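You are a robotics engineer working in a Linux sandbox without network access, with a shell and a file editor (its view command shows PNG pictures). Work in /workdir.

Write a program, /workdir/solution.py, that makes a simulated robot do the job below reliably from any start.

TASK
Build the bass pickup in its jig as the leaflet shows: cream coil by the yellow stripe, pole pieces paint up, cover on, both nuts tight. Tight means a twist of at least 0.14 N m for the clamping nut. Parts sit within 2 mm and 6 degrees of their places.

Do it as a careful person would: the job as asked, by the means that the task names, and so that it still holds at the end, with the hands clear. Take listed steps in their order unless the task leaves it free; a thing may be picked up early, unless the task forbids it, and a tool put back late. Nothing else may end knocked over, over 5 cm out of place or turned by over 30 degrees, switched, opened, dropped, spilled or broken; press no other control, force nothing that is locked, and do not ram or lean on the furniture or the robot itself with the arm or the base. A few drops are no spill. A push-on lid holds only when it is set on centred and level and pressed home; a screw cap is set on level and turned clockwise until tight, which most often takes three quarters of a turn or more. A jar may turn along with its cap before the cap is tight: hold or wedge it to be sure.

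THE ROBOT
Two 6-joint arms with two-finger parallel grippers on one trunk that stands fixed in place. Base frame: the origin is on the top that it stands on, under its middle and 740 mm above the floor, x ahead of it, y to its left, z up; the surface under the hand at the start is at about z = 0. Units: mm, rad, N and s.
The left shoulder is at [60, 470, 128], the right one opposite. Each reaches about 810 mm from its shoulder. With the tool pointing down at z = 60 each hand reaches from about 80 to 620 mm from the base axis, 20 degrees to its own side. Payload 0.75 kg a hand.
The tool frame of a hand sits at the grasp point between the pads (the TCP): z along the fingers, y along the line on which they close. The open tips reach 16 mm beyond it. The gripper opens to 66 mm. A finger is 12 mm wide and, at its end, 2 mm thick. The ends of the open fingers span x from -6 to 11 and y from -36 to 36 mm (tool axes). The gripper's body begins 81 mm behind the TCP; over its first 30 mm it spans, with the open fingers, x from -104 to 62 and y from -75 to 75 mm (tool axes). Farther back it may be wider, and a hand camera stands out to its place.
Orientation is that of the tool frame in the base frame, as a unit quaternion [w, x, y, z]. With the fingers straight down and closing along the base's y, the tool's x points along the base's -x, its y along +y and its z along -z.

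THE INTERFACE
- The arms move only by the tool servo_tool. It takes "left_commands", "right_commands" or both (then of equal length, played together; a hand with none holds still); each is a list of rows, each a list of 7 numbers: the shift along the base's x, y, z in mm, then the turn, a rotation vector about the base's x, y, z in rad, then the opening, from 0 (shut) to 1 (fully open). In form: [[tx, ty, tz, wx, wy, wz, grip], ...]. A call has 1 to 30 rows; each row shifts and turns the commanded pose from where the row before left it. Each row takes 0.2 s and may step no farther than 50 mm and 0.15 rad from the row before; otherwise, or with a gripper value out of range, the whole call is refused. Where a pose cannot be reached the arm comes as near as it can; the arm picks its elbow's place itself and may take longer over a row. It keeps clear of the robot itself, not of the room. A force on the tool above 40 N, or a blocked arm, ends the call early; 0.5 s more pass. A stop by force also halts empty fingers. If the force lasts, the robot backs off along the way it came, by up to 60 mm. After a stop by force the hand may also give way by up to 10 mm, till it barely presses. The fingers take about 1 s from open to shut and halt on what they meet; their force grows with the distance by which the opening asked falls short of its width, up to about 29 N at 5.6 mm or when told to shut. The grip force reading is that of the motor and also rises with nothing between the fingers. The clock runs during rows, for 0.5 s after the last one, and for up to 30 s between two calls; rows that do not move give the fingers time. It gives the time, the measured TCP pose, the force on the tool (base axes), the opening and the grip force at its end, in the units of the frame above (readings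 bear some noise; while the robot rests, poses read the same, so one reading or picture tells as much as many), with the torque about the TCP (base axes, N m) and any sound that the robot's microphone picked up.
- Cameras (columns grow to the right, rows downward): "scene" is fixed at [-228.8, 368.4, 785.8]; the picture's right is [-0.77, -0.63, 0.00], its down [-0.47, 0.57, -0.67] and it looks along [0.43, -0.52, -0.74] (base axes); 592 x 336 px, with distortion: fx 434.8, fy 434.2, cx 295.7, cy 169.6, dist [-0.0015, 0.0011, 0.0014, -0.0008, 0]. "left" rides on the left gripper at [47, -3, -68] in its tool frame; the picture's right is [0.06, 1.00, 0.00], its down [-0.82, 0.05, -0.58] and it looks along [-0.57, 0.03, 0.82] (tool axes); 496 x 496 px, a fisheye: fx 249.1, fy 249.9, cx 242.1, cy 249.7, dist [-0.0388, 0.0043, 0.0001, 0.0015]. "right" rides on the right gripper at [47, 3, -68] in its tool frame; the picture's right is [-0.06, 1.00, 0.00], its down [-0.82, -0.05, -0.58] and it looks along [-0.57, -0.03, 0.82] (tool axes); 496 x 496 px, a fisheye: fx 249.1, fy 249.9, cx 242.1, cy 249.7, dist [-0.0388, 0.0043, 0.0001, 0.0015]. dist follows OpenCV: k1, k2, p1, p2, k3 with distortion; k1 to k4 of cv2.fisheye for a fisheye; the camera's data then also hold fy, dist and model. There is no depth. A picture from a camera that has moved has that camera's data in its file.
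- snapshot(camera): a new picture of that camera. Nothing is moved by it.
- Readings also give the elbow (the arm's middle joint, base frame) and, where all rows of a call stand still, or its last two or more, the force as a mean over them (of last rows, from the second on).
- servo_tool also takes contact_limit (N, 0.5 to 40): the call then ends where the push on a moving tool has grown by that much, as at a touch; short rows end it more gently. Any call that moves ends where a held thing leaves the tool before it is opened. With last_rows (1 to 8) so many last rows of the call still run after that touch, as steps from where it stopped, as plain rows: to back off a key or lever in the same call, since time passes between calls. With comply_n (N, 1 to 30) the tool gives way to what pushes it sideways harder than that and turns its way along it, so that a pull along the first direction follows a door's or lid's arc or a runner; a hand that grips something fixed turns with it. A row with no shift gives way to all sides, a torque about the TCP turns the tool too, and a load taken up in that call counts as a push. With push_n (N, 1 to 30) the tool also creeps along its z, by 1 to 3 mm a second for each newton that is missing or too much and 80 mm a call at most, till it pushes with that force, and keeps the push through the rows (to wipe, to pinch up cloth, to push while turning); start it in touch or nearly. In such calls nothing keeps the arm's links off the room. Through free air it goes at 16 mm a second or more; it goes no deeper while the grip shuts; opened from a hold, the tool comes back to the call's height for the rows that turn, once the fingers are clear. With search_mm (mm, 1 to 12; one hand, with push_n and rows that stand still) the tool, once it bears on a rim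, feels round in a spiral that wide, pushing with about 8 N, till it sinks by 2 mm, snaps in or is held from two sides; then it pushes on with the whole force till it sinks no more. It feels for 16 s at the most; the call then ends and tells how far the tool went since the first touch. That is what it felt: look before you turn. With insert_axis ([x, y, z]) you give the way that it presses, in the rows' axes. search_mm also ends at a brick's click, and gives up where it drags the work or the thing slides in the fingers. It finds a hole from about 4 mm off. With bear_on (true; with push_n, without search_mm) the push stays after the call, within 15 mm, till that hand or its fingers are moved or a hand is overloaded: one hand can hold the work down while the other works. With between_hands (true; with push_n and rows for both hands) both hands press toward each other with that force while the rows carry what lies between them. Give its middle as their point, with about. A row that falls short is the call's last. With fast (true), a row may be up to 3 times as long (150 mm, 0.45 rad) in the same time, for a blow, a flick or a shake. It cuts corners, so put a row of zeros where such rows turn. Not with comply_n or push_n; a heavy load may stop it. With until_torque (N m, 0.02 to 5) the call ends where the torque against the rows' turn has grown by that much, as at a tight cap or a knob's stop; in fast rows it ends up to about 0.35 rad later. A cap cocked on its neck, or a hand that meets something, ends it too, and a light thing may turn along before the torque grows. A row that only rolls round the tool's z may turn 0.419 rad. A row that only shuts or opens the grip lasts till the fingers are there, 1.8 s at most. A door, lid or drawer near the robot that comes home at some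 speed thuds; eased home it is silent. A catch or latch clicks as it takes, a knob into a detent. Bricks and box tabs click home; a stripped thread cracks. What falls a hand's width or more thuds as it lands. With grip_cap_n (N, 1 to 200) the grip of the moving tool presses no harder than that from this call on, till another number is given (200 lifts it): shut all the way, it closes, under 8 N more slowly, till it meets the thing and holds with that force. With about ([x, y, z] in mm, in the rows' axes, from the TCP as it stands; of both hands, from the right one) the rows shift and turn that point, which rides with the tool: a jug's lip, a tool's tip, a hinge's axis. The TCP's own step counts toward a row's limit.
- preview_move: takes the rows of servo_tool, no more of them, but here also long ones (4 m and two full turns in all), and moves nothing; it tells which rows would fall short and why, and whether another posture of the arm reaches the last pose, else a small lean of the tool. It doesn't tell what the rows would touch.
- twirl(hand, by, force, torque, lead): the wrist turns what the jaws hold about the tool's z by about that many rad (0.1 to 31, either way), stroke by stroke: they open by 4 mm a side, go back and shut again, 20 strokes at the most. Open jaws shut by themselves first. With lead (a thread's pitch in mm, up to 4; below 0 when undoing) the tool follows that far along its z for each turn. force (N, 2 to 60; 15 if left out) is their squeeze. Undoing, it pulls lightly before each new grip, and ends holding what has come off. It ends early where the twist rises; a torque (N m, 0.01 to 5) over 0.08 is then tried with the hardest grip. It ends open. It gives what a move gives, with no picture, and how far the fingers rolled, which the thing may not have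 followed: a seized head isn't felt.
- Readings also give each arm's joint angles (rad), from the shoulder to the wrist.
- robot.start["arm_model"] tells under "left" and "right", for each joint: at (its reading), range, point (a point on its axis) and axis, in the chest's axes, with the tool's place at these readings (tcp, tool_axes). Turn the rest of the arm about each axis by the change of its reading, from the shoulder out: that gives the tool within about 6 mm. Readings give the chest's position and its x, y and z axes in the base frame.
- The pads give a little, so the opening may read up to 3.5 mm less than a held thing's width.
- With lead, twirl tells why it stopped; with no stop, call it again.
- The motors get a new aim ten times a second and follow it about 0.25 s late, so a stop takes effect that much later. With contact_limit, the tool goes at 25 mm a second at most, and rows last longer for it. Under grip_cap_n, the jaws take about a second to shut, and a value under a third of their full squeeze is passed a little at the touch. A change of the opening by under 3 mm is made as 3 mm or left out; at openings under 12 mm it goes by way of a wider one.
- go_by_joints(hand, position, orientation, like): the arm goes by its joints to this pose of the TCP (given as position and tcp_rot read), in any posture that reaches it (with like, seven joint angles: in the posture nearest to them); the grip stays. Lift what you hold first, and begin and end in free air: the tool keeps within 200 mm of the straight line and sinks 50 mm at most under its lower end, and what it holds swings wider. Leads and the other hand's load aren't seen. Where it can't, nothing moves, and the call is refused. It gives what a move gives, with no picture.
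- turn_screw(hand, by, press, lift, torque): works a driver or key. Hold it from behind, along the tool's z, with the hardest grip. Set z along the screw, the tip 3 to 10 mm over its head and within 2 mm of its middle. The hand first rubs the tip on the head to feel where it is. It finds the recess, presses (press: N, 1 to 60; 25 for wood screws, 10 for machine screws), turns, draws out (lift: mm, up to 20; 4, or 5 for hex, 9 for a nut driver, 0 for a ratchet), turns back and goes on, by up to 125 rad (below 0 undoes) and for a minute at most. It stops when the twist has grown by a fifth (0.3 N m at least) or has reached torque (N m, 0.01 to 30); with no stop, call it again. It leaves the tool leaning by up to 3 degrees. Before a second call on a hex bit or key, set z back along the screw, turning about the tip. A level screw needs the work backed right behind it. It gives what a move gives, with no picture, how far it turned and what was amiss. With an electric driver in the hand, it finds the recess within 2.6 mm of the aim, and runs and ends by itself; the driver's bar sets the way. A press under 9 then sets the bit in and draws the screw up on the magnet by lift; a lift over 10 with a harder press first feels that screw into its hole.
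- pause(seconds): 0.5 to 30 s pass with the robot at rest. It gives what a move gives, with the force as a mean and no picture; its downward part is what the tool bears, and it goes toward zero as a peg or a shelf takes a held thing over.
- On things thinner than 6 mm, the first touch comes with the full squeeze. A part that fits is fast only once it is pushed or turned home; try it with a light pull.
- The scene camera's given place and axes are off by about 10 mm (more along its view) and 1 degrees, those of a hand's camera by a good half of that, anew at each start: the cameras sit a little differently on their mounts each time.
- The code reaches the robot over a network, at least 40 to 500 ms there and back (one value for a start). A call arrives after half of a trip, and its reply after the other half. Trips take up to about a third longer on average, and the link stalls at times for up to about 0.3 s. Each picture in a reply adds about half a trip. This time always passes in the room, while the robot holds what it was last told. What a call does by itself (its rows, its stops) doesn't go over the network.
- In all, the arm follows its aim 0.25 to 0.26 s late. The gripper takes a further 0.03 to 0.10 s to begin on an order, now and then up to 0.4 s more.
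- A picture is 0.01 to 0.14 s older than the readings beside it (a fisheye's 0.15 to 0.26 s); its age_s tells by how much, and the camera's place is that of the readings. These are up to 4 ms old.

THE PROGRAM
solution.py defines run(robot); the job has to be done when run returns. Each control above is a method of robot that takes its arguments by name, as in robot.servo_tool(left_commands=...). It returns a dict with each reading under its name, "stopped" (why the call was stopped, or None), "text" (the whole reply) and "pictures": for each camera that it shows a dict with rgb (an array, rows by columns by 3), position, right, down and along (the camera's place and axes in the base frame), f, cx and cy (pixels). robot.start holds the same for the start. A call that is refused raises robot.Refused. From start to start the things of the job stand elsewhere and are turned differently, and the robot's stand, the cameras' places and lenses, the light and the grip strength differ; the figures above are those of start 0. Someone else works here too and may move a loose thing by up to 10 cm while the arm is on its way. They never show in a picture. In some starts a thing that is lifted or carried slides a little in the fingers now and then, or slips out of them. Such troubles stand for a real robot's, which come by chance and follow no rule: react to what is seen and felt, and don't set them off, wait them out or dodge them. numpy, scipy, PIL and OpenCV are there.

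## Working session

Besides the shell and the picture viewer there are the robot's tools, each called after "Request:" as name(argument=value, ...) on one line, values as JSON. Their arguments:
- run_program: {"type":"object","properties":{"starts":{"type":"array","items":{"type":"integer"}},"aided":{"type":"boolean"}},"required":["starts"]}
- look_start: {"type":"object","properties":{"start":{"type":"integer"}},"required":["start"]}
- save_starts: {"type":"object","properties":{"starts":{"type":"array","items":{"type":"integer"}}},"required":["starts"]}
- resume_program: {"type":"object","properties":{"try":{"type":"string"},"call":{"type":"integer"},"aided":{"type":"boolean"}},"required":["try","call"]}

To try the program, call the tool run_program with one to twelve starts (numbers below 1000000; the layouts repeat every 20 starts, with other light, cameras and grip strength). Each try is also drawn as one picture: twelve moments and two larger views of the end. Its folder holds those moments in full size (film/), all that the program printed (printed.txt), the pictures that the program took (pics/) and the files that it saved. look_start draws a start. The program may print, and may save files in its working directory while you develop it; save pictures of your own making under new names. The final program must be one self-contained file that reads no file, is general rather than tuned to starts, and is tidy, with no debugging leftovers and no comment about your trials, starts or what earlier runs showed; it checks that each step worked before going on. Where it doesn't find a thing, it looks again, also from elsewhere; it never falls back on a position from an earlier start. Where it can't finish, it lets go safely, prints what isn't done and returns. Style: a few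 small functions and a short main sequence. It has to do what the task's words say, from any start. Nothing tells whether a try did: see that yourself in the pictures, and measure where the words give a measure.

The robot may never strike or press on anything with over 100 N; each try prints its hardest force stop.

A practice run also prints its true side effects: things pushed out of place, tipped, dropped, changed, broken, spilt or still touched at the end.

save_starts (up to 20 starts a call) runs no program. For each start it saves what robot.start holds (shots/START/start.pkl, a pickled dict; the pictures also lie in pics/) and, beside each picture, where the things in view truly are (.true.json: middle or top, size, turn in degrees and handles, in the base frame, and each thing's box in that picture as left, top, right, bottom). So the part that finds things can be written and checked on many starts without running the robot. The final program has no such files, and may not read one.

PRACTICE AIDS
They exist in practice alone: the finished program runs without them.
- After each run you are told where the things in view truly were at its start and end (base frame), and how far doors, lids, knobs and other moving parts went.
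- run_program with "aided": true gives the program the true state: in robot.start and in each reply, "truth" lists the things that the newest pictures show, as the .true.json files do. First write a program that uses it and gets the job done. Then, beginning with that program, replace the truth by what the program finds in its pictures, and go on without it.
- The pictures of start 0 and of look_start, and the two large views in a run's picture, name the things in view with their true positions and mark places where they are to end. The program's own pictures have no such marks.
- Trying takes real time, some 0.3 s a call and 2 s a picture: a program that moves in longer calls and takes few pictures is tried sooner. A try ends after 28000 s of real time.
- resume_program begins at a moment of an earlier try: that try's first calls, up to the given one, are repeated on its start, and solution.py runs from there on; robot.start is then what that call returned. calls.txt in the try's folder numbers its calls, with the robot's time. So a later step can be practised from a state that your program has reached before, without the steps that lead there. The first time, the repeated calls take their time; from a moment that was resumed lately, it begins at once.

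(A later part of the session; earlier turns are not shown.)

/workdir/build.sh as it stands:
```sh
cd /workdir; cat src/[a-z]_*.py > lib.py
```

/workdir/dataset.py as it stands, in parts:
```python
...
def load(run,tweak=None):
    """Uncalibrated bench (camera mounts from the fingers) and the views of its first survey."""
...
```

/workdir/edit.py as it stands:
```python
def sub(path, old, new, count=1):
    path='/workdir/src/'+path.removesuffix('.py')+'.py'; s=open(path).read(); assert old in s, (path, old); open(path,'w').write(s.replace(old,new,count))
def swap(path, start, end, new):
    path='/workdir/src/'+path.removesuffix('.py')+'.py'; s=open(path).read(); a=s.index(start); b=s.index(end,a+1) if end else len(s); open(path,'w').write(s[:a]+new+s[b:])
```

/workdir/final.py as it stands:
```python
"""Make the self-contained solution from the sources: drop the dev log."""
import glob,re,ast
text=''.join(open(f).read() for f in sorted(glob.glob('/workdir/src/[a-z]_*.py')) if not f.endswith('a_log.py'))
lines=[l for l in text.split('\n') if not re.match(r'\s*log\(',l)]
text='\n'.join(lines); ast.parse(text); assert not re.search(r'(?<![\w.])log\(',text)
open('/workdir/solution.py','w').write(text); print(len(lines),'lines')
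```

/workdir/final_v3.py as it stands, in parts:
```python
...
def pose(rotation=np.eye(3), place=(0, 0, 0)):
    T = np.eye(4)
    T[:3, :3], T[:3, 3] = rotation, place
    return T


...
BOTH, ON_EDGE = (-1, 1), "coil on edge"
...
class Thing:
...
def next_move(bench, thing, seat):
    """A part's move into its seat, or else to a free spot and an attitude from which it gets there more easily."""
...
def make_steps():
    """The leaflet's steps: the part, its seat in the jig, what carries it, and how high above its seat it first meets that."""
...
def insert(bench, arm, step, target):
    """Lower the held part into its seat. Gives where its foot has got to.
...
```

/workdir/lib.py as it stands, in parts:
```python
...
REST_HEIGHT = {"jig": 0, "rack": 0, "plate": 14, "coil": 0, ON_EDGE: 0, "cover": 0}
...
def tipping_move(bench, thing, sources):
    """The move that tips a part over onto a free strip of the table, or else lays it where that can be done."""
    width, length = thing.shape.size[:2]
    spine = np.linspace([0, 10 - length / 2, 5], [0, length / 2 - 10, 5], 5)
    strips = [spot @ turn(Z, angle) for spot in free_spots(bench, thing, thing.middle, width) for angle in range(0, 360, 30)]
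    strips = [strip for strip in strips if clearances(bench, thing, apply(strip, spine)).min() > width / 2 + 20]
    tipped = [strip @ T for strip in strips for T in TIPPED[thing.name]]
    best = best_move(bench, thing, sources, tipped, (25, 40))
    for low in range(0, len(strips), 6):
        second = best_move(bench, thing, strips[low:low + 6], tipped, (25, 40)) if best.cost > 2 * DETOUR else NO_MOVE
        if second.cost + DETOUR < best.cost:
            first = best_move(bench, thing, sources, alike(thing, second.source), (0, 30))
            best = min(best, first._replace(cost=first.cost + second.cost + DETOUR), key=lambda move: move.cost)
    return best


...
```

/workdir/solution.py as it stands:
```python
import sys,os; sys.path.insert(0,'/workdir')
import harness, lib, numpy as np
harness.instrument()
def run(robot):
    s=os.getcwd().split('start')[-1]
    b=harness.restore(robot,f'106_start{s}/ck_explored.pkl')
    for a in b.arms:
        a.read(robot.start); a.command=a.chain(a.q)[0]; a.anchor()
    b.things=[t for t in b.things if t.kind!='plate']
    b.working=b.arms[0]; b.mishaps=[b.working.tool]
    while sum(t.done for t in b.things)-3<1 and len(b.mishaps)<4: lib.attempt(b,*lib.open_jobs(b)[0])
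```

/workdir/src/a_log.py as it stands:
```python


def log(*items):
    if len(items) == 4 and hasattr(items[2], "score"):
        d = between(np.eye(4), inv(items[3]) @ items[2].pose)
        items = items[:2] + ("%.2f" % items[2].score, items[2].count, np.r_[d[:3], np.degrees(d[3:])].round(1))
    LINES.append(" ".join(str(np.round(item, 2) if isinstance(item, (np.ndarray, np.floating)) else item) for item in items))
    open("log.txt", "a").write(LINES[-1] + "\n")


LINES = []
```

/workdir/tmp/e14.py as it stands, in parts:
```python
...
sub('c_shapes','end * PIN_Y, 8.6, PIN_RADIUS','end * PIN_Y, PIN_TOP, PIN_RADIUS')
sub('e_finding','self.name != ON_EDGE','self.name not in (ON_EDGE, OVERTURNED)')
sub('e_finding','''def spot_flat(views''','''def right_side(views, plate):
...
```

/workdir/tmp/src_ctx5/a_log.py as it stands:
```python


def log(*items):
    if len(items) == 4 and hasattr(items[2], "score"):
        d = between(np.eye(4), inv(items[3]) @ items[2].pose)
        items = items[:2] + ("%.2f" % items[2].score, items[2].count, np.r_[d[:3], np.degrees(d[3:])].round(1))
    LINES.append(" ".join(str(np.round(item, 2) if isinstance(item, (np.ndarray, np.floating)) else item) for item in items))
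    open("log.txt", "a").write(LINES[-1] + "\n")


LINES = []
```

View /workdir/tmp/s.png

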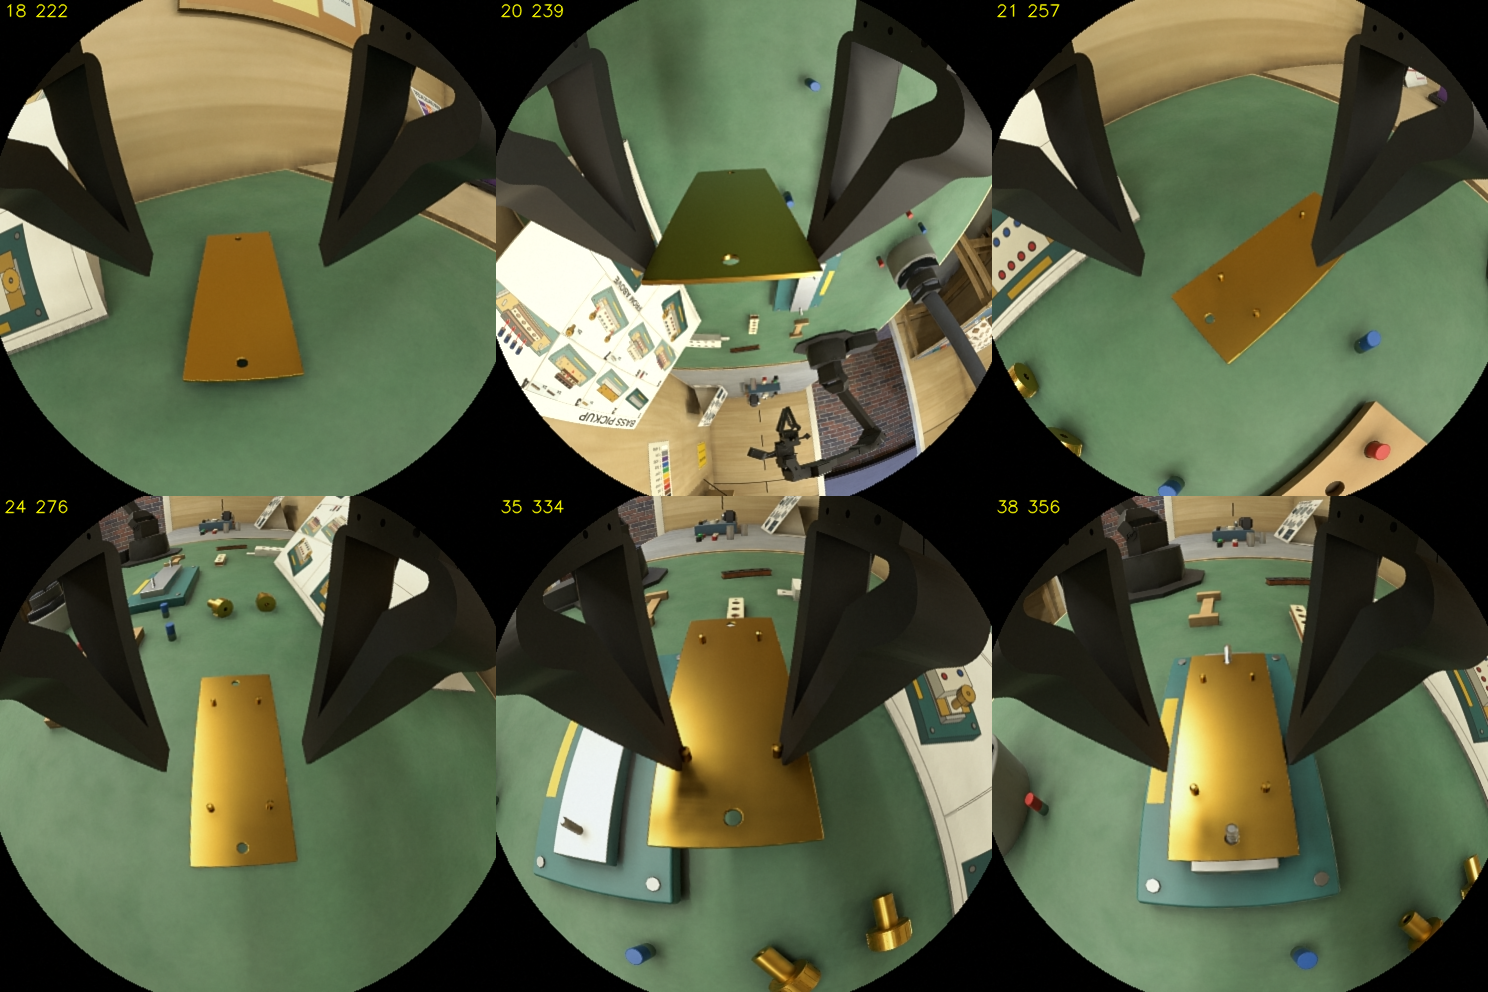

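```bash
cd /workdir; python - <<'E'
import sys; sys.path.insert(0,'/workdir')
from edit import *
sub('g_plans','> width / 2 + 20]','> width / 2 + 20][:96]')
E
sh build.sh; cat > tmp/plan16.py <<'E'
import sys,pickle; sys.path.insert(0,'/workdir')
import harness; from harness import *
for run in ('106_start114','106_start115'):
    b,n=pickle.load(open(f'runs/{run}/ck_explored.pkl','rb'))
    for a in b.arms: a.barred=lambda p:[False]
    for kind in ('cream','black'):
        c=[t for t in b.things if t.kind==kind][0]; t=Thing(kind,c.pose,ON_EDGE); keep_=b.things; b.things=[x for x in b.things if x is not c]+[t]
        t0=time.time(); m=next_move(b,t,b.jig.pose@make_steps()[1].seat); print(kind,t.middle,round(m.cost,1),m.target[:3,3],m.target[:3,2],round(time.time()-t0,1)); b.things=keep_
E
timeout 100 python tmp/plan16.py; python final.py; awk 'length>135' solution.py; wc -l solution.py; grep -n "log(\|pickle\|open(" solution.py; python -m pyflakes solution.py 2>/dev/null; python -c "import solution"; diff final_v3.py solution.py | grep '^>' ; cp solution.py final_v4.py
```

```text
cream [300.83 230.21   9.  ] 1.1 [286.75 154.37   4.3 ] [0.36 0.62 0.69] 0.8
black [325.78 424.87   9.  ] 0.5 [286.75 314.37   4.3 ] [0.36 0.62 0.69] 0.6
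cream [323.88  17.59   9.  ] 3.8 [376.5  80.    4.3] [-0.72  0.    0.69] 0.9
black [221.78 250.81   9.  ] 0.5 [363.5 320.    4.3] [0.72 0.   0.69] 0.6
1972 lines
1971 solution.py
545:        light = np.log(self.image + 8)
> BOTH, ON_EDGE, OVERTURNED = (-1, 1), "coil on edge", "overturned plate"
> PIN_Y, PIN_TOP, PIN_RADIUS = 40.0, 8.6, 1.4
>     shapes = {name: Shape() for name in ("jig", "rack", "stand", "plate", OVERTURNED, "coil", ON_EDGE, "cover", "pole", "nut")}
>     jig, rack, stand, plate, overturned, coil, on_edge, cover, pole, nut = shapes.values()
>     overturned.block(28.4, 73, PIN_TOP)
>         overturned.ring(0, end * STUD_Y, PIN_TOP, 2.8)
>             plate.ring(side * COIL_X, end * PIN_Y, PIN_TOP, PIN_RADIUS, 6)
>         return self.pose[2, 2] > 0.7 and self.name not in (ON_EDGE, OVERTURNED)
> def right_side(views, plate):
>     """The baseplate as it was found; or, if it is neither flat on the mat nor on its stand and shows no pins, as overturned."""
>     if plate.pose[2, 3] in (0, REST_HEIGHT["plate"]):
>         return plate
>     pins, contrasts = apply(plate.pose, [(x * COIL_X, y * PIN_Y, PIN_TOP / 2) for x in BOTH for y in BOTH]), []
>     for view in sorted(views, key=lambda view: np.linalg.norm(view.camera[:3, 3] - plate.middle))[:6]:
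>         detail = cv2.dilate(np.abs(view.image - cv2.GaussianBlur(view.image, (0, 0), 2.5)).max(2), np.ones((5, 5), np.uint8))
>         pixels = view.project(apply(inv(view.camera), pins))
>         contrasts += list(view.sample(pixels, detail)[view.sample(pixels, view.usable) > 0.99])
>     if len(contrasts) < 6 or np.median(contrasts) > 8:
>         return plate
>     return Thing("plate", plate.pose @ shift(z=PLATE_TOP - PIN_TOP), OVERTURNED)
> 
> 
>                 best, found = score, [right_side(views, thing) if name == "plate" else thing]
> TIP_HEIGHTS = {"plate": {-4: 0, -2: 15}, "cover": {7: 0, 13: 8}, "coil": {3: 0, 7: 8}, ON_EDGE: {10: 0}, OVERTURNED: {2: 0}}
> # Poses over a spot from which a part that lies the wrong way tips onto its underside when it is let go.
> TIPPED = {ON_EDGE: [shift(-6.5, 0, 4.3) @ turn(Y, 46)],
>           OVERTURNED: [shift(0, 73 * end) @ turn(X, 110 * end) @ shift(0, 73 * end, -PIN_TOP) for end in BOTH]}
>         if name == OVERTURNED and angles[0] > 0:
>             holds = [(0, 55 * end, 1, -lean * end) for end in BOTH for lean in (25, 33, 40)]
> def clearances(bench, thing, points):
>     """How far points on the table lie from everything but this thing."""
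>     return np.min([bench.ground.room(points) - 20] + [shape.distance(apply(inv(place), points)) for shape, place in obstacles], 0)
> 
> 
> def free_spots(bench, thing, near, width=None):
>     """Places on the table with room for a thing, or for this width of it, those closest to near first."""
>     spots = np.array([(x, y, 5.0) for x in range(130, 420, 40) for y in range(-320, 321, 40)])
>     spots = spots[clearances(bench, thing, spots) > (width or thing.shape.size.max()) / 2 + 25]
> def tipping_move(bench, thing, sources):
>     """The move that tips a part over onto a free strip of the table, or else lays it where that can be done."""
>     width, length = thing.shape.size[:2]
>     spine = np.linspace([0, 10 - length / 2, 5], [0, length / 2 - 10, 5], 5)
>     strips = [spot @ turn(Z, angle) for spot in free_spots(bench, thing, thing.middle, width) for angle in range(0, 360, 30)]
>     strips = [strip for strip in strips if clearances(bench, thing, apply(strip, spine)).min() > width / 2 + 20][:96]
>     tipped = [strip @ T for strip in strips for T in TIPPED[thing.name]]
>     best = best_move(bench, thing, sources, tipped, (25, 40))
>     for low in range(0, len(strips), 6):
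>         second = best_move(bench, thing, strips[low:low + 6], tipped, (25, 40)) if best.cost > 2 * DETOUR else NO_MOVE
>         if second.cost + DETOUR < best.cost:
>             first = best_move(bench, thing, sources, alike(thing, second.source), (0, 30))
>             best = min(best, first._replace(cost=first.cost + second.cost + DETOUR), key=lambda move: move.cost)
>     return best
> 
> 
>     if thing.name in TIPPED:
>         return tipping_move(bench, thing, sources)
>     def gaps(way):
>         return np.array([shape.distance(apply(inv(place), points + way)).min() for shape, place in obstacles])
> 
>         along, stretch = np.array([gaps(share * way) for share in (0.3, 0.6, 1)]), np.linalg.norm((thing.middle + way - shoulder)[:2])
>         clearance = np.minimum(along, 30).sum() - 60 * (along < np.minimum(gaps(0), 0) - 1).sum()
>         return clearance + min(bench.ground.room(points + way).min(), 100) - max(stretch, 530) + min(stretch, 230)
>     points, shoulder = apply(thing.pose, np.vstack([thing.shape.points, thing.shape.corners])), arm.points[0]
>     others, thickness = [other for other in bench.things if other is not thing], thing.shape.size.min()
>         yield from (stroke for stroke in touches([*behind[:2], level(others, behind) + DIP + min(thickness / 4, thickness - 4)], way)
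```

```bash
cd /workdir; python - <<'E'
import sys; sys.path.insert(0,'/workdir')
from edit import *
sub('e_finding','''    if plate.pose[2, 3] in (0, REST_HEIGHT["plate"]):''','''    if plate.pose[2, 2] > 0.998 and min(abs(plate.pose[2, 3] - z) for z in (0, REST_HEIGHT["plate"])) < 2.5:''')
E
sh build.sh; python final.py; awk 'length>135' solution.py; python -c "import solution"; cp solution.py final_v4.py
```

```text
1972 lines
```

Request:
run_program(starts=[124,125,126,127,128,129,130,131,132,133])

```text
start 124: the program ran to its end; ended at 1702 s after 1105 calls; force stops 0; side effects: none; picture: runs/111_start124/film.png
truly, at the start (base frame, mm): pickup baseplate middle [283.0, 235.0, 18.0], turned -90.0 degrees; pickup coil middle [353.0, 139.0, 6.0], turned 3.0 degrees; pole piece middle [173.0, -217.0, 10.0], turned 56.0 degrees; pole piece middle [161.0, -257.0, 10.0], turned -20.0 degrees; pole piece middle [245.0, -256.0, 10.0], turned 78.0 degrees; pole piece middle [304.0, -280.0, 14.0], turned -90.0 degrees; pickup coil middle [374.0, 355.0, 6.0], turned -120.0 degrees; pole piece middle [327.0, -144.0, 10.0], turned -153.0 degrees; pole piece middle [187.0, -182.0, 10.0], turned -105.0 degrees; pole piece middle [213.0, -101.0, 10.0], turned -8.0 degrees; pole piece middle [304.0, -250.0, 14.0], turned -90.0 degrees; pickup cover middle [476.0, 210.0, 10.0], turned -97.0 degrees; clamping nut middle [467.0, -148.0, 11.0], turned -49.0 degrees; clamping nut middle [392.0, -337.0, 11.0], turned -81.0 degrees; leaflet middle [633.0, -102.0, 133.0], turned -97.0 degrees
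truly, at the end (base frame, mm): pickup baseplate middle [313.0, 0.0, 32.0], turned -90.0 degrees; pickup coil middle [296.0, 0.0, 36.0], turned 90.0 degrees; pole piece middle [296.0, -10.0, 40.0], turned -71.0 degrees; pole piece middle [296.0, -29.0, 40.0], turned -48.0 degrees; pole piece middle [296.0, 28.0, 40.0], turned -157.0 degrees; pole piece middle [296.0, 9.0, 40.0], turned 163.0 degrees; pickup coil middle [329.0, 0.0, 36.0], turned -90.0 degrees; pole piece middle [329.0, -29.0, 40.0], turned 88.0 degrees; pole piece middle [329.0, -10.0, 40.0], turned 135.0 degrees; pole piece middle [329.0, 9.0, 40.0], turned -126.0 degrees; pole piece middle [329.0, 28.0, 40.0], turned 161.0 degrees; pickup cover middle [313.0, -1.0, 40.0], turned -90.0 degrees; clamping nut middle [313.0, 63.0, 48.0], turned 67.0 degrees; clamping nut middle [313.0, -63.0, 48.0], turned -66.0 degrees
Mishap on trying to fit a nut: stopped in row 5 (left hand): the held thing left the tool; the commanded pose is now the measured one

start 125: the program ran to its end; ended at 2175 s after 1248 calls; force stops 0; side effects: none; picture: runs/111_start125/film.png
truly, at the start (base frame, mm): pickup baseplate middle [133.0, 185.0, 18.0], turned -90.0 degrees; pickup coil middle [205.0, 159.0, 6.0], turned -94.0 degrees; pole piece middle [122.0, -300.0, 14.0], turned -90.0 degrees; pole piece middle [143.0, -191.0, 10.0], turned 70.0 degrees; pickup coil middle [149.0, 324.0, 6.0], turned -25.0 degrees; pole piece middle [203.0, -241.0, 10.0], turned 143.0 degrees; pickup cover middle [323.0, 186.0, 10.0], turned -121.0 degrees; clamping nut middle [233.0, -141.0, 11.0], turned 89.0 degrees; clamping nut middle [219.0, -199.0, 11.0], turned 130.0 degrees; leaflet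 middle [421.0, -170.0, 133.0], turned -81.0 degrees
truly, at the end (base frame, mm): pickup baseplate middle [162.0, -50.0, 32.0], turned -90.0 degrees; pickup coil middle [146.0, -50.0, 36.0], turned -90.0 degrees; pole piece middle [146.0, -60.0, 40.0], turned -11.0 degrees; pole piece middle [146.0, -22.0, 40.0], turned -55.0 degrees; pole piece middle [146.0, -79.0, 40.0], turned 72.0 degrees; pole piece middle [146.0, -41.0, 40.0], turned -49.0 degrees; pickup coil middle [179.0, -50.0, 36.0], turned 90.0 degrees; pole piece middle [179.0, -41.0, 40.0], turned 75.0 degrees; pole piece middle [179.0, -60.0, 40.0], turned 107.0 degrees; pole piece middle [179.0, -22.0, 40.0], turned -27.0 degrees; pole piece middle [179.0, -79.0, 40.0], turned 152.0 degrees; pickup cover middle [163.0, -51.0, 40.0], turned -90.0 degrees; clamping nut middle [163.0, -113.0, 48.0], turned -74.0 degrees; clamping nut middle [163.0, 13.0, 48.0], turned -142.0 degrees; leaflet middle [421.0, -170.0, 133.0], turned -81.0 degrees

start 126: the program ran to its end; ended at 1664 s after 1294 calls; force stops 0; side effects: none; picture: runs/111_start126/film.png
truly, at the start (base frame, mm): pickup baseplate middle [233.0, 185.0, 18.0], turned -90.0 degrees; pickup coil middle [280.0, 81.0, 6.0], turned 173.0 degrees; pole piece middle [297.0, -226.0, 5.0], turned 93.0 degrees; pole piece middle [108.0, -327.0, 10.0], turned -88.0 degrees; pole piece middle [166.0, -201.0, 10.0], turned -10.0 degrees; pole piece middle [222.0, -300.0, 14.0], turned 134.0 degrees; pickup coil middle [268.0, 339.0, 6.0], turned 155.0 degrees; pole piece middle [346.0, -77.0, 10.0], turned -162.0 degrees; pole piece middle [77.0, -249.0, 10.0], turned -102.0 degrees; pole piece middle [180.0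, -158.0, 10.0], turned 106.0 degrees; pole piece middle [254.0, -300.0, 14.0], turned -90.0 degrees; pickup cover middle [376.0, 272.0, 10.0], turned 79.0 degrees; clamping nut middle [433.0, -166.0, 15.0], turned -109.0 degrees; clamping nut middle [403.0, -268.0, 11.0], turned -140.0 degrees; leaflet middle [590.0, -115.0, 133.0], turned -81.0 degrees
truly, at the end (base frame, mm): pickup baseplate middle [263.0, -50.0, 32.0], turned -90.0 degrees; pickup coil middle [246.0, -50.0, 36.0], turned -90.0 degrees; pole piece middle [246.0, -22.0, 40.0], turned 43.0 degrees; pole piece middle [246.0, -41.0, 40.0], turned 118.0 degrees; pole piece middle [247.0, -79.0, 40.0], turned -18.0 degrees; pole piece middle [247.0, -60.0, 40.0], turned -162.0 degrees; pickup coil middle [280.0, -50.0, 36.0], turned -90.0 degrees; pole piece middle [280.0, -79.0, 40.0], turned -161.0 degrees; pole piece middle [280.0, -41.0, 40.0], turned -71.0 degrees; pole piece middle [280.0, -60.0, 40.0], turned 161.0 degrees; pole piece middle [280.0, -22.0, 40.0], turned -17.0 degrees; pickup cover middle [263.0, -51.0, 40.0], turned 90.0 degrees; clamping nut middle [263.0, -113.0, 48.0], turned 142.0 degrees; clamping nut middle [263.0, 13.0, 48.0], turned 10.0 degrees

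start 127: the program ran to its end; ended at 2074 s after 1179 calls; force stops 0; side effects: none; picture: runs/111_start127/film.png
truly, at the start (base frame, mm): pickup baseplate middle [283.0, 235.0, 18.0], turned -90.0 degrees; pickup coil middle [381.0, 165.0, 6.0], turned 162.0 degrees; pole piece middle [362.0, -178.0, 10.0], turned -61.0 degrees; pole piece middle [272.0, -250.0, 14.0], turned -90.0 degrees; pole piece middle [304.0, -220.0, 14.0], turned -90.0 degrees; pole piece middle [365.0, -352.0, 10.0], turned -14.0 degrees; pickup coil middle [436.0, 353.0, 6.0], turned 170.0 degrees; pole piece middle [342.0, -125.0, 10.0], turned -4.0 degrees; pole piece middle [272.0, -280.0, 14.0], turned -90.0 degrees; pole piece middle [304.0, -190.0, 14.0], turned -90.0 degrees; pole piece middle [304.0, -250.0, 14.0], turned -90.0 degrees; pickup cover middle [487.0, 208.0, 10.0], turned -94.0 degrees; clamping nut middle [395.0, -126.0, 11.0], turned 42.0 degrees; clamping nut middle [462.0, -223.0, 11.0], turned -155.0 degrees; leaflet middle [649.0, -71.0, 133.0], turned -87.0 degrees
truly, at the end (base frame, mm): pickup baseplate middle [313.0, 0.0, 32.0], turned -90.0 degrees; pickup coil middle [296.0, 0.0, 36.0], turned -90.0 degrees; pole piece middle [296.0, -10.0, 40.0], turned -11.0 degrees; pole piece middle [296.0, 28.0, 40.0], turned 160.0 degrees; pole piece middle [296.0, 9.0, 40.0], turned 162.0 degrees; pole piece middle [296.0, -29.0, 40.0], turned -37.0 degrees; pickup coil middle [329.0, 0.0, 36.0], turned -90.0 degrees; pole piece middle [329.0, -29.0, 40.0], turned -102.0 degrees; pole piece middle [329.0, -10.0, 40.0], turned 163.0 degrees; pole piece middle [329.0, 28.0, 40.0], turned 163.0 degrees; pole piece middle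 [329.0, 9.0, 40.0], turned 164.0 degrees; pickup cover middle [313.0, -1.0, 40.0], turned -90.0 degrees; clamping nut middle [313.0, -63.0, 48.0], turned 82.0 degrees; clamping nut middle [313.0, 63.0, 48.0], turned -29.0 degrees
Mishap on trying to fit a cover: the cover is no longer where it was

start 128: the program ran to its end; ended at 1919 s after 1213 calls; force stops 0; side effects: none; picture: runs/111_start128/film.png
truly, at the start (base frame, mm): pickup baseplate middle [283.0, 235.0, 18.0], turned -90.0 degrees; pickup coil middle [417.0, 2.0, 6.0], turned 115.0 degrees; pole piece middle [272.0, -190.0, 14.0], turned -90.0 degrees; pole piece middle [139.0, -233.0, 10.0], turned -138.0 degrees; pole piece middle [365.0, -195.0, 10.0], turned -155.0 degrees; pole piece middle [337.0, -353.0, 10.0], turned 80.0 degrees; pickup coil middle [386.0, 213.0, 6.0], turned -5.0 degrees; pole piece middle [76.0, -216.0, 10.0], turned -82.0 degrees; pole piece middle [221.0, -213.0, 10.0], turned -144.0 degrees; pole piece middle [412.0, -106.0, 10.0], turned 156.0 degrees; pole piece middle [182.0, -230.0, 10.0], turned 100.0 degrees; pickup cover middle [497.0, 197.0, 10.0], turned 87.0 degrees; clamping nut middle [337.0, -148.0, 11.0], turned -106.0 degrees; clamping nut middle [386.0, -347.0, 11.0], turned -157.0 degrees; leaflet middle [619.0, -108.0, 133.0], turned -90.0 degrees
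truly, at the end (base frame, mm): pickup baseplate middle [313.0, 0.0, 32.0], turned -90.0 degrees; pickup coil middle [296.0, 0.0, 36.0], turned 90.0 degrees; pole piece middle [296.0, 28.0, 40.0], turned 154.0 degrees; pole piece middle [296.0, 9.0, 40.0], turned 93.0 degrees; pole piece middle [296.0, -10.0, 40.0], turned -95.0 degrees; pole piece middle [296.0, -29.0, 40.0], turned 58.0 degrees; pickup coil middle [329.0, 0.0, 36.0], turned 90.0 degrees; pole piece middle [329.0, 9.0, 40.0], turned 142.0 degrees; pole piece middle [329.0, -29.0, 40.0], turned 106.0 degrees; pole piece middle [329.0, 28.0, 40.0], turned 149.0 degrees; pole piece middle [329.0, -10.0, 40.0], turned -22.0 degrees; pickup cover middle [313.0, -1.0, 40.0], turned 90.0 degrees; clamping nut middle [313.0, 63.0, 48.0], turned -159.0 degrees; clamping nut middle [313.0, -63.0, 48.0], turned -126.0 degrees

start 129: the program ran to its end; ended at 1908 s after 1224 calls; force stops 0; side effects: none; picture: runs/111_start129/film.png
truly, at the start (base frame, mm): pickup baseplate middle [133.0, 235.0, 18.0], turned -90.0 degrees; pickup coil middle [80.0, 51.0, 6.0], turned 82.0 degrees; pole piece middle [154.0, -190.0, 14.0], turned -166.0 degrees; pole piece middle [97.0, -223.0, 10.0], turned -22.0 degrees; pole piece middle [-32.0, -101.0, 10.0], turned -162.0 degrees; pole piece middle [154.0, -280.0, 14.0], turned -90.0 degrees; pickup coil middle [178.0, 349.0, 6.0], turned -5.0 degrees; pole piece middle [133.0, -104.0, 10.0], turned 35.0 degrees; pole piece middle [23.0, -165.0, 10.0], turned 82.0 degrees; pole piece middle [207.0, -146.0, 10.0], turned 40.0 degrees; pole piece middle [41.0, -216.0, 10.0], turned -20.0 degrees; pickup cover middle [304.0, 224.0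, 10.0], turned 95.0 degrees; clamping nut middle [266.0, -142.0, 11.0], turned -102.0 degrees; clamping nut middle [369.0, -278.0, 11.0], turned 75.0 degrees; leaflet middle [475.0, -20.0, 133.0], turned -94.0 degrees
truly, at the end (base frame, mm): pickup baseplate middle [163.0, 0.0, 32.0], turned -90.0 degrees; pickup coil middle [147.0, -1.0, 36.0], turned 90.0 degrees; pole piece middle [147.0, -29.0, 40.0], turned -155.0 degrees; pole piece middle [147.0, 28.0, 40.0], turned 41.0 degrees; pole piece middle [147.0, 9.0, 40.0], turned -61.0 degrees; pole piece middle [147.0, -10.0, 40.0], turned -48.0 degrees; pickup coil middle [179.0, 0.0, 36.0], turned 90.0 degrees; pole piece middle [179.0, 29.0, 40.0], turned 41.0 degrees; pole piece middle [180.0, 9.0, 40.0], turned 135.0 degrees; pole piece middle [179.0, -29.0, 40.0], turned 42.0 degrees; pole piece middle [180.0, -10.0, 40.0], turned 15.0 degrees; pickup cover middle [162.0, -1.0, 40.0], turned 90.0 degrees; clamping nut middle [163.0, 63.0, 48.0], turned -36.0 degrees; clamping nut middle [163.0, -63.0, 48.0], turned -22.0 degrees

start 130: the program ran to its end; ended at 1915 s after 1372 calls; force stops 0; side effects: none; picture: runs/111_start130/film.png
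truly, at the start (base frame, mm): pickup baseplate middle [133.0, 185.0, 18.0], turned -90.0 degrees; pickup coil middle [206.0, 109.0, 6.0], turned -131.0 degrees; pole piece middle [191.0, -404.0, 10.0], turned 70.0 degrees; pickup coil middle [175.0, 325.0, 6.0], turned -117.0 degrees; pole piece middle [47.0, -270.0, 10.0], turned 28.0 degrees; pole piece middle [237.0, -296.0, 10.0], turned -121.0 degrees; pole piece middle [63.0, -62.0, 10.0], turned -147.0 degrees; pole piece middle [183.0, -289.0, 10.0], turned 154.0 degrees; pickup cover middle [348.0, 212.0, 10.0], turned 59.0 degrees; clamping nut middle [262.0, -224.0, 11.0], turned -135.0 degrees; clamping nut middle [254.0, -345.0, 11.0], turned 103.0 degrees; leaflet middle [406.0, -102.0, 133.0], turned -89.0 degrees
truly, at the end (base frame, mm): pickup baseplate middle [163.0, -50.0, 32.0], turned -90.0 degrees; pickup coil middle [146.0, -50.0, 36.0], turned -90.0 degrees; pole piece middle [146.0, -79.0, 40.0], turned -120.0 degrees; pole piece middle [146.0, -22.0, 40.0], turned 155.0 degrees; pole piece middle [146.0, -60.0, 40.0], turned 101.0 degrees; pole piece middle [146.0, -41.0, 40.0], turned -156.0 degrees; pickup coil middle [179.0, -50.0, 36.0], turned 90.0 degrees; pole piece middle [179.0, -41.0, 40.0], turned 50.0 degrees; pole piece middle [179.0, -79.0, 40.0], turned -163.0 degrees; pole piece middle [179.0, -22.0, 40.0], turned -2.0 degrees; pole piece middle [179.0, -60.0, 40.0], turned -115.0 degrees; pickup cover middle [162.0, -51.0, 40.0], turned 90.0 degrees; clamping nut middle [163.0, 13.0, 48.0], turned 146.0 degrees; clamping nut middle [163.0, -113.0, 48.0], turned -148.0 degrees; leaflet middle [406.0, -102.0, 133.0], turned -89.0 degrees

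start 131: the program ran to its end; ended at 1859 s after 1278 calls; force stops 0; side effects: none; picture: runs/111_start131/film.png
truly, at the start (base frame, mm): pickup baseplate middle [283.0, 235.0, 18.0], turned -90.0 degrees; pickup coil middle [441.0, 13.0, 6.0], turned -69.0 degrees; pole piece middle [197.0, -69.0, 10.0], turned 88.0 degrees; pole piece middle [125.0, -156.0, 10.0], turned -173.0 degrees; pole piece middle [329.0, -255.0, 10.0], turned -59.0 degrees; pole piece middle [362.0, -376.0, 10.0], turned 98.0 degrees; pickup coil middle [371.0, 249.0, 6.0], turned 139.0 degrees; pole piece middle [180.0, -234.0, 10.0], turned 0.0 degrees; pole piece middle [218.0, -371.0, 10.0], turned 95.0 degrees; pole piece middle [315.0, -160.0, 10.0], turned 151.0 degrees; pole piece middle [355.0, -190.0, 10.0], turned 139.0 degrees; pickup cover middle [467.0, 153.0, 10.0], turned -86.0 degrees; clamping nut middle [434.0, -138.0, 11.0], turned -4.0 degrees; clamping nut middle [383.0, -241.0, 11.0], turned -95.0 degrees; leaflet middle [641.0, 48.0, 133.0], turned -87.0 degrees
truly, at the end (base frame, mm): pickup baseplate middle [313.0, 0.0, 32.0], turned -90.0 degrees; pickup coil middle [297.0, 0.0, 36.0], turned -90.0 degrees; pole piece middle [297.0, -10.0, 40.0], turned -41.0 degrees; pole piece middle [297.0, 9.0, 40.0], turned 58.0 degrees; pole piece middle [297.0, 28.0, 40.0], turned -167.0 degrees; pole piece middle [297.0, -29.0, 40.0], turned 65.0 degrees; pickup coil middle [329.0, 0.0, 36.0], turned 90.0 degrees; pole piece middle [330.0, 9.0, 40.0], turned -119.0 degrees; pole piece middle [330.0, -10.0, 40.0], turned 1.0 degrees; pole piece middle [329.0, 28.0, 40.0], turned -35.0 degrees; pole piece middle [330.0, -29.0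, 40.0], turned 153.0 degrees; pickup cover middle [313.0, -1.0, 40.0], turned -90.0 degrees; clamping nut middle [313.0, 63.0, 48.0], turned 177.0 degrees; clamping nut middle [313.0, -63.0, 48.0], turned -32.0 degrees
Mishap on trying to fit a red pole: the pole is no longer where it was

start 132: the program ran to its end; ended at 1977 s after 1049 calls; force stops 0; side effects: none; picture: runs/111_start132/film.png
truly, at the start (base frame, mm): pickup baseplate middle [283.0, 235.0, 18.0], turned -90.0 degrees; pickup coil middle [352.0, 172.0, 6.0], turned -69.0 degrees; pole piece middle [412.0, -97.0, 10.0], turned 144.0 degrees; pole piece middle [246.0, -242.0, 10.0], turned 145.0 degrees; pole piece middle [205.0, -210.0, 10.0], turned 39.0 degrees; pole piece middle [139.0, -162.0, 10.0], turned -112.0 degrees; pickup coil middle [363.0, 284.0, 6.0], turned -90.0 degrees; pole piece middle [375.0, -247.0, 10.0], turned -10.0 degrees; pole piece middle [222.0, -125.0, 10.0], turned -34.0 degrees; pole piece middle [174.0, -129.0, 10.0], turned 168.0 degrees; pole piece middle [270.0, -349.0, 10.0], turned -80.0 degrees; pickup cover middle [444.0, 278.0, 10.0], turned -107.0 degrees; clamping nut middle [454.0, -198.0, 11.0], turned -70.0 degrees; clamping nut middle [478.0, -279.0, 11.0], turned 110.0 degrees; leaflet middle [651.0, 27.0, 133.0], turned -89.0 degrees
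truly, at the end (base frame, mm): pickup baseplate middle [313.0, 0.0, 32.0], turned -90.0 degrees; pickup coil middle [296.0, 0.0, 36.0], turned 90.0 degrees; pole piece middle [296.0, -10.0, 40.0], turned -162.0 degrees; pole piece middle [296.0, 28.0, 40.0], turned -88.0 degrees; pole piece middle [297.0, -29.0, 40.0], turned 10.0 degrees; pole piece middle [297.0, 9.0, 40.0], turned 132.0 degrees; pickup coil middle [329.0, 0.0, 36.0], turned 90.0 degrees; pole piece middle [330.0, -10.0, 40.0], turned -107.0 degrees; pole piece middle [330.0, 9.0, 40.0], turned -161.0 degrees; pole piece middle [329.0, 28.0, 40.0], turned 88.0 degrees; pole piece middle [330.0, -29.0, 40.0], turned -149.0 degrees; pickup cover middle [314.0, -1.0, 40.0], turned -90.0 degrees; clamping nut middle [313.0, 63.0, 48.0], turned 159.0 degrees; clamping nut middle [313.0, -63.0, 48.0], turned 147.0 degrees

start 133: the program ran to its end; ended at 2221 s after 1353 calls; force stops 0; side effects: none; picture: runs/111_start133/film.png
truly, at the start (base frame, mm): pickup baseplate middle [183.0, 235.0, 18.0], turned -90.0 degrees; pickup coil middle [390.0, 66.0, 6.0], turned 93.0 degrees; pole piece middle [6.0, -75.0, 10.0], turned -115.0 degrees; pole piece middle [139.0, -332.0, 10.0], turned 70.0 degrees; pole piece middle [126.0, -151.0, 10.0], turned 142.0 degrees; pole piece middle [263.0, -301.0, 10.0], turned -73.0 degrees; pickup coil middle [280.0, 338.0, 6.0], turned -108.0 degrees; pole piece middle [-2.0, -248.0, 10.0], turned 15.0 degrees; pole piece middle [234.0, -422.0, 10.0], turned -104.0 degrees; pole piece middle [204.0, -190.0, 14.0], turned -90.0 degrees; pole piece middle [31.0, -183.0, 10.0], turned -94.0 degrees; pickup cover middle [358.0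, 225.0, 10.0], turned -86.0 degrees; clamping nut middle [231.0, -155.0, 11.0], turned -161.0 degrees; clamping nut middle [381.0, -170.0, 11.0], turned 134.0 degrees; leaflet middle [553.0, -35.0, 133.0], turned -95.0 degrees
truly, at the end (base frame, mm): pickup baseplate middle [213.0, 0.0, 32.0], turned -90.0 degrees; pickup coil middle [196.0, 0.0, 36.0], turned -90.0 degrees; pole piece middle [196.0, 28.0, 40.0], turned -104.0 degrees; pole piece middle [196.0, 9.0, 40.0], turned -75.0 degrees; pole piece middle [196.0, -10.0, 40.0], turned -179.0 degrees; pole piece middle [196.0, -29.0, 40.0], turned -45.0 degrees; pickup coil middle [229.0, 0.0, 36.0], turned -89.0 degrees; pole piece middle [229.0, -10.0, 40.0], turned 34.0 degrees; pole piece middle [229.0, 28.0, 40.0], turned 147.0 degrees; pole piece middle [229.0, 9.0, 40.0], turned -41.0 degrees; pole piece middle [229.0, -29.0, 40.0], turned -90.0 degrees; pickup cover middle [213.0, -1.0, 40.0], turned -90.0 degrees; clamping nut middle [213.0, -63.0, 48.0], turned 118.0 degrees; clamping nut middle [213.0, 63.0, 48.0], turned -127.0 degrees
Mishap on trying to fit a nut: stopped in row 5 (right hand): the held thing left the tool; the commanded pose is now the measured one
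```

```bash
cd /workdir; cmp solution.py final_v4.py && cmp solution.py runs/111_start124/solution.py && echo same; cat tmp/last.py; python tmp/last.py 111; cat runs/111_start*/printed.txt
```

```text
same
import sys,glob,cv2,numpy as np,os
ims=[]
for d in sorted(glob.glob(f'runs/{sys.argv[1]}_start*')):
    fs=sorted(glob.glob(d+'/pics/*t.png'),key=lambda f:int(os.path.basename(f).split('_')[0]))
    im=cv2.imread(fs[-1])[::-1,::-1][150:480,80:420].copy()
    im=(255*(im/255.)**.75).astype(np.uint8)
    cv2.putText(im,d.split('start')[1]+' '+os.path.basename(fs[-1]),(4,16),0,.55,(0,255,255),1,cv2.LINE_AA); ims.append(im)
while len(ims)%4: ims.append(0*ims[0])
cv2.imwrite('tmp/last.png',np.vstack([np.hstack(ims[i:i+4]) for i in range(0,len(ims),4)]))
Mishap on trying to fit a nut: stopped in row 5 (left hand): the held thing left the tool; the commanded pose is now the measured one
Mishap on trying to fit a cover: the cover is no longer where it was
Mishap on trying to fit a red pole: the pole is no longer where it was
Mishap on trying to fit a nut: stopped in row 5 (right hand): the held thing left the tool; the commanded pose is now the measured one
```

View /workdir/tmp/last.png

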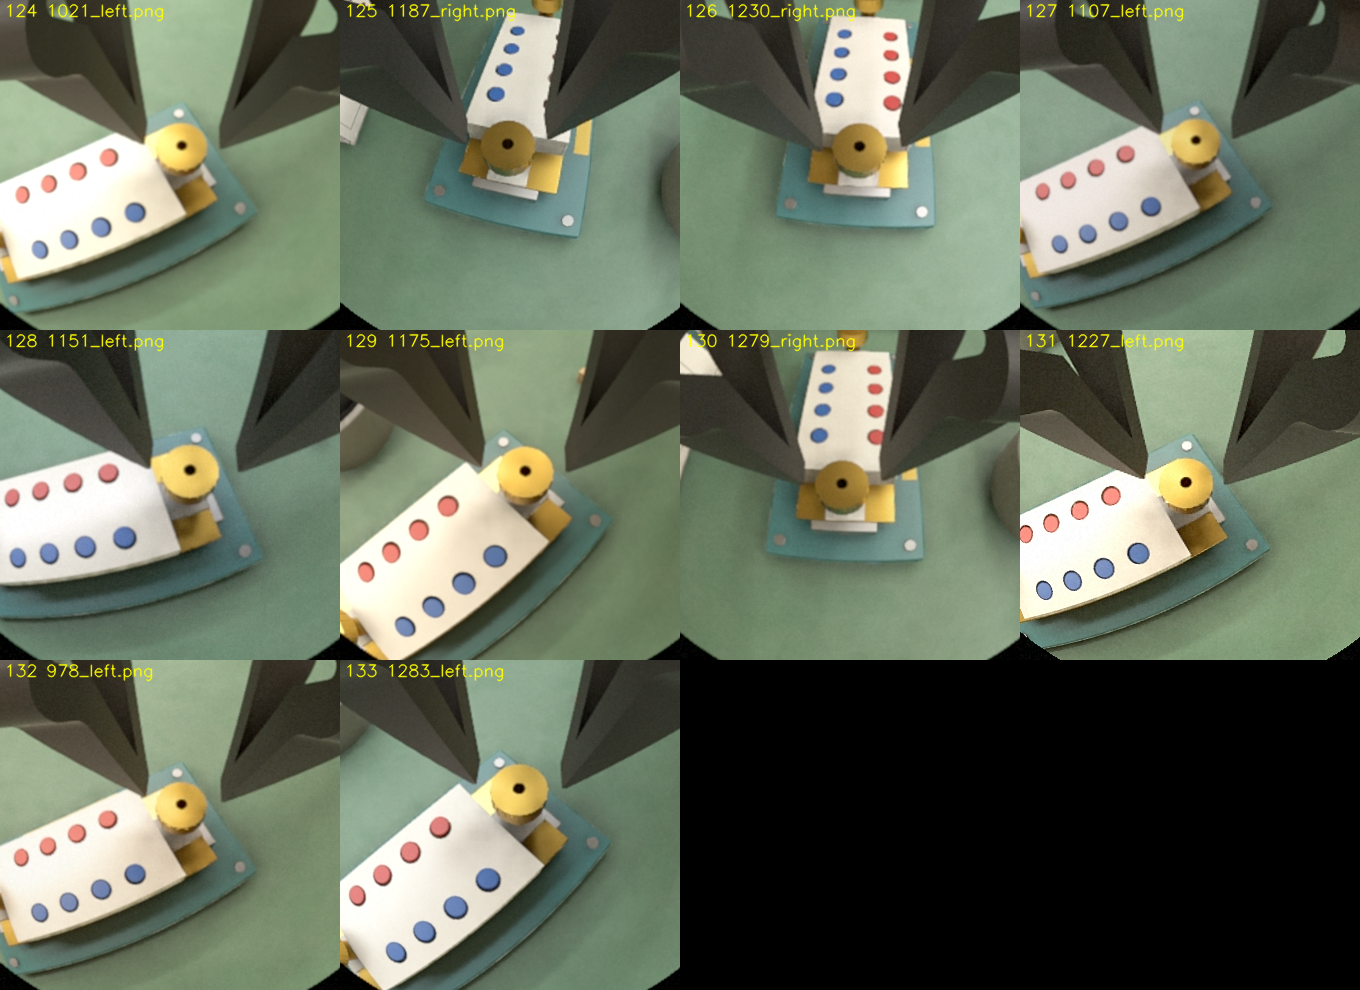

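```bash
cd /workdir; python - <<'E'
import glob,os,cv2,numpy as np
fs=sorted(glob.glob('runs/111_start125/pics/*t.png'),key=lambda f:int(os.path.basename(f).split('_')[0]))
ims=[cv2.imread(f) for f in fs[-36::3]]
cv2.imwrite('tmp/s125.png',np.vstack([np.hstack(ims[i:i+4]) for i in range(0,12,4)]))
E
```

```text
(no output)
```

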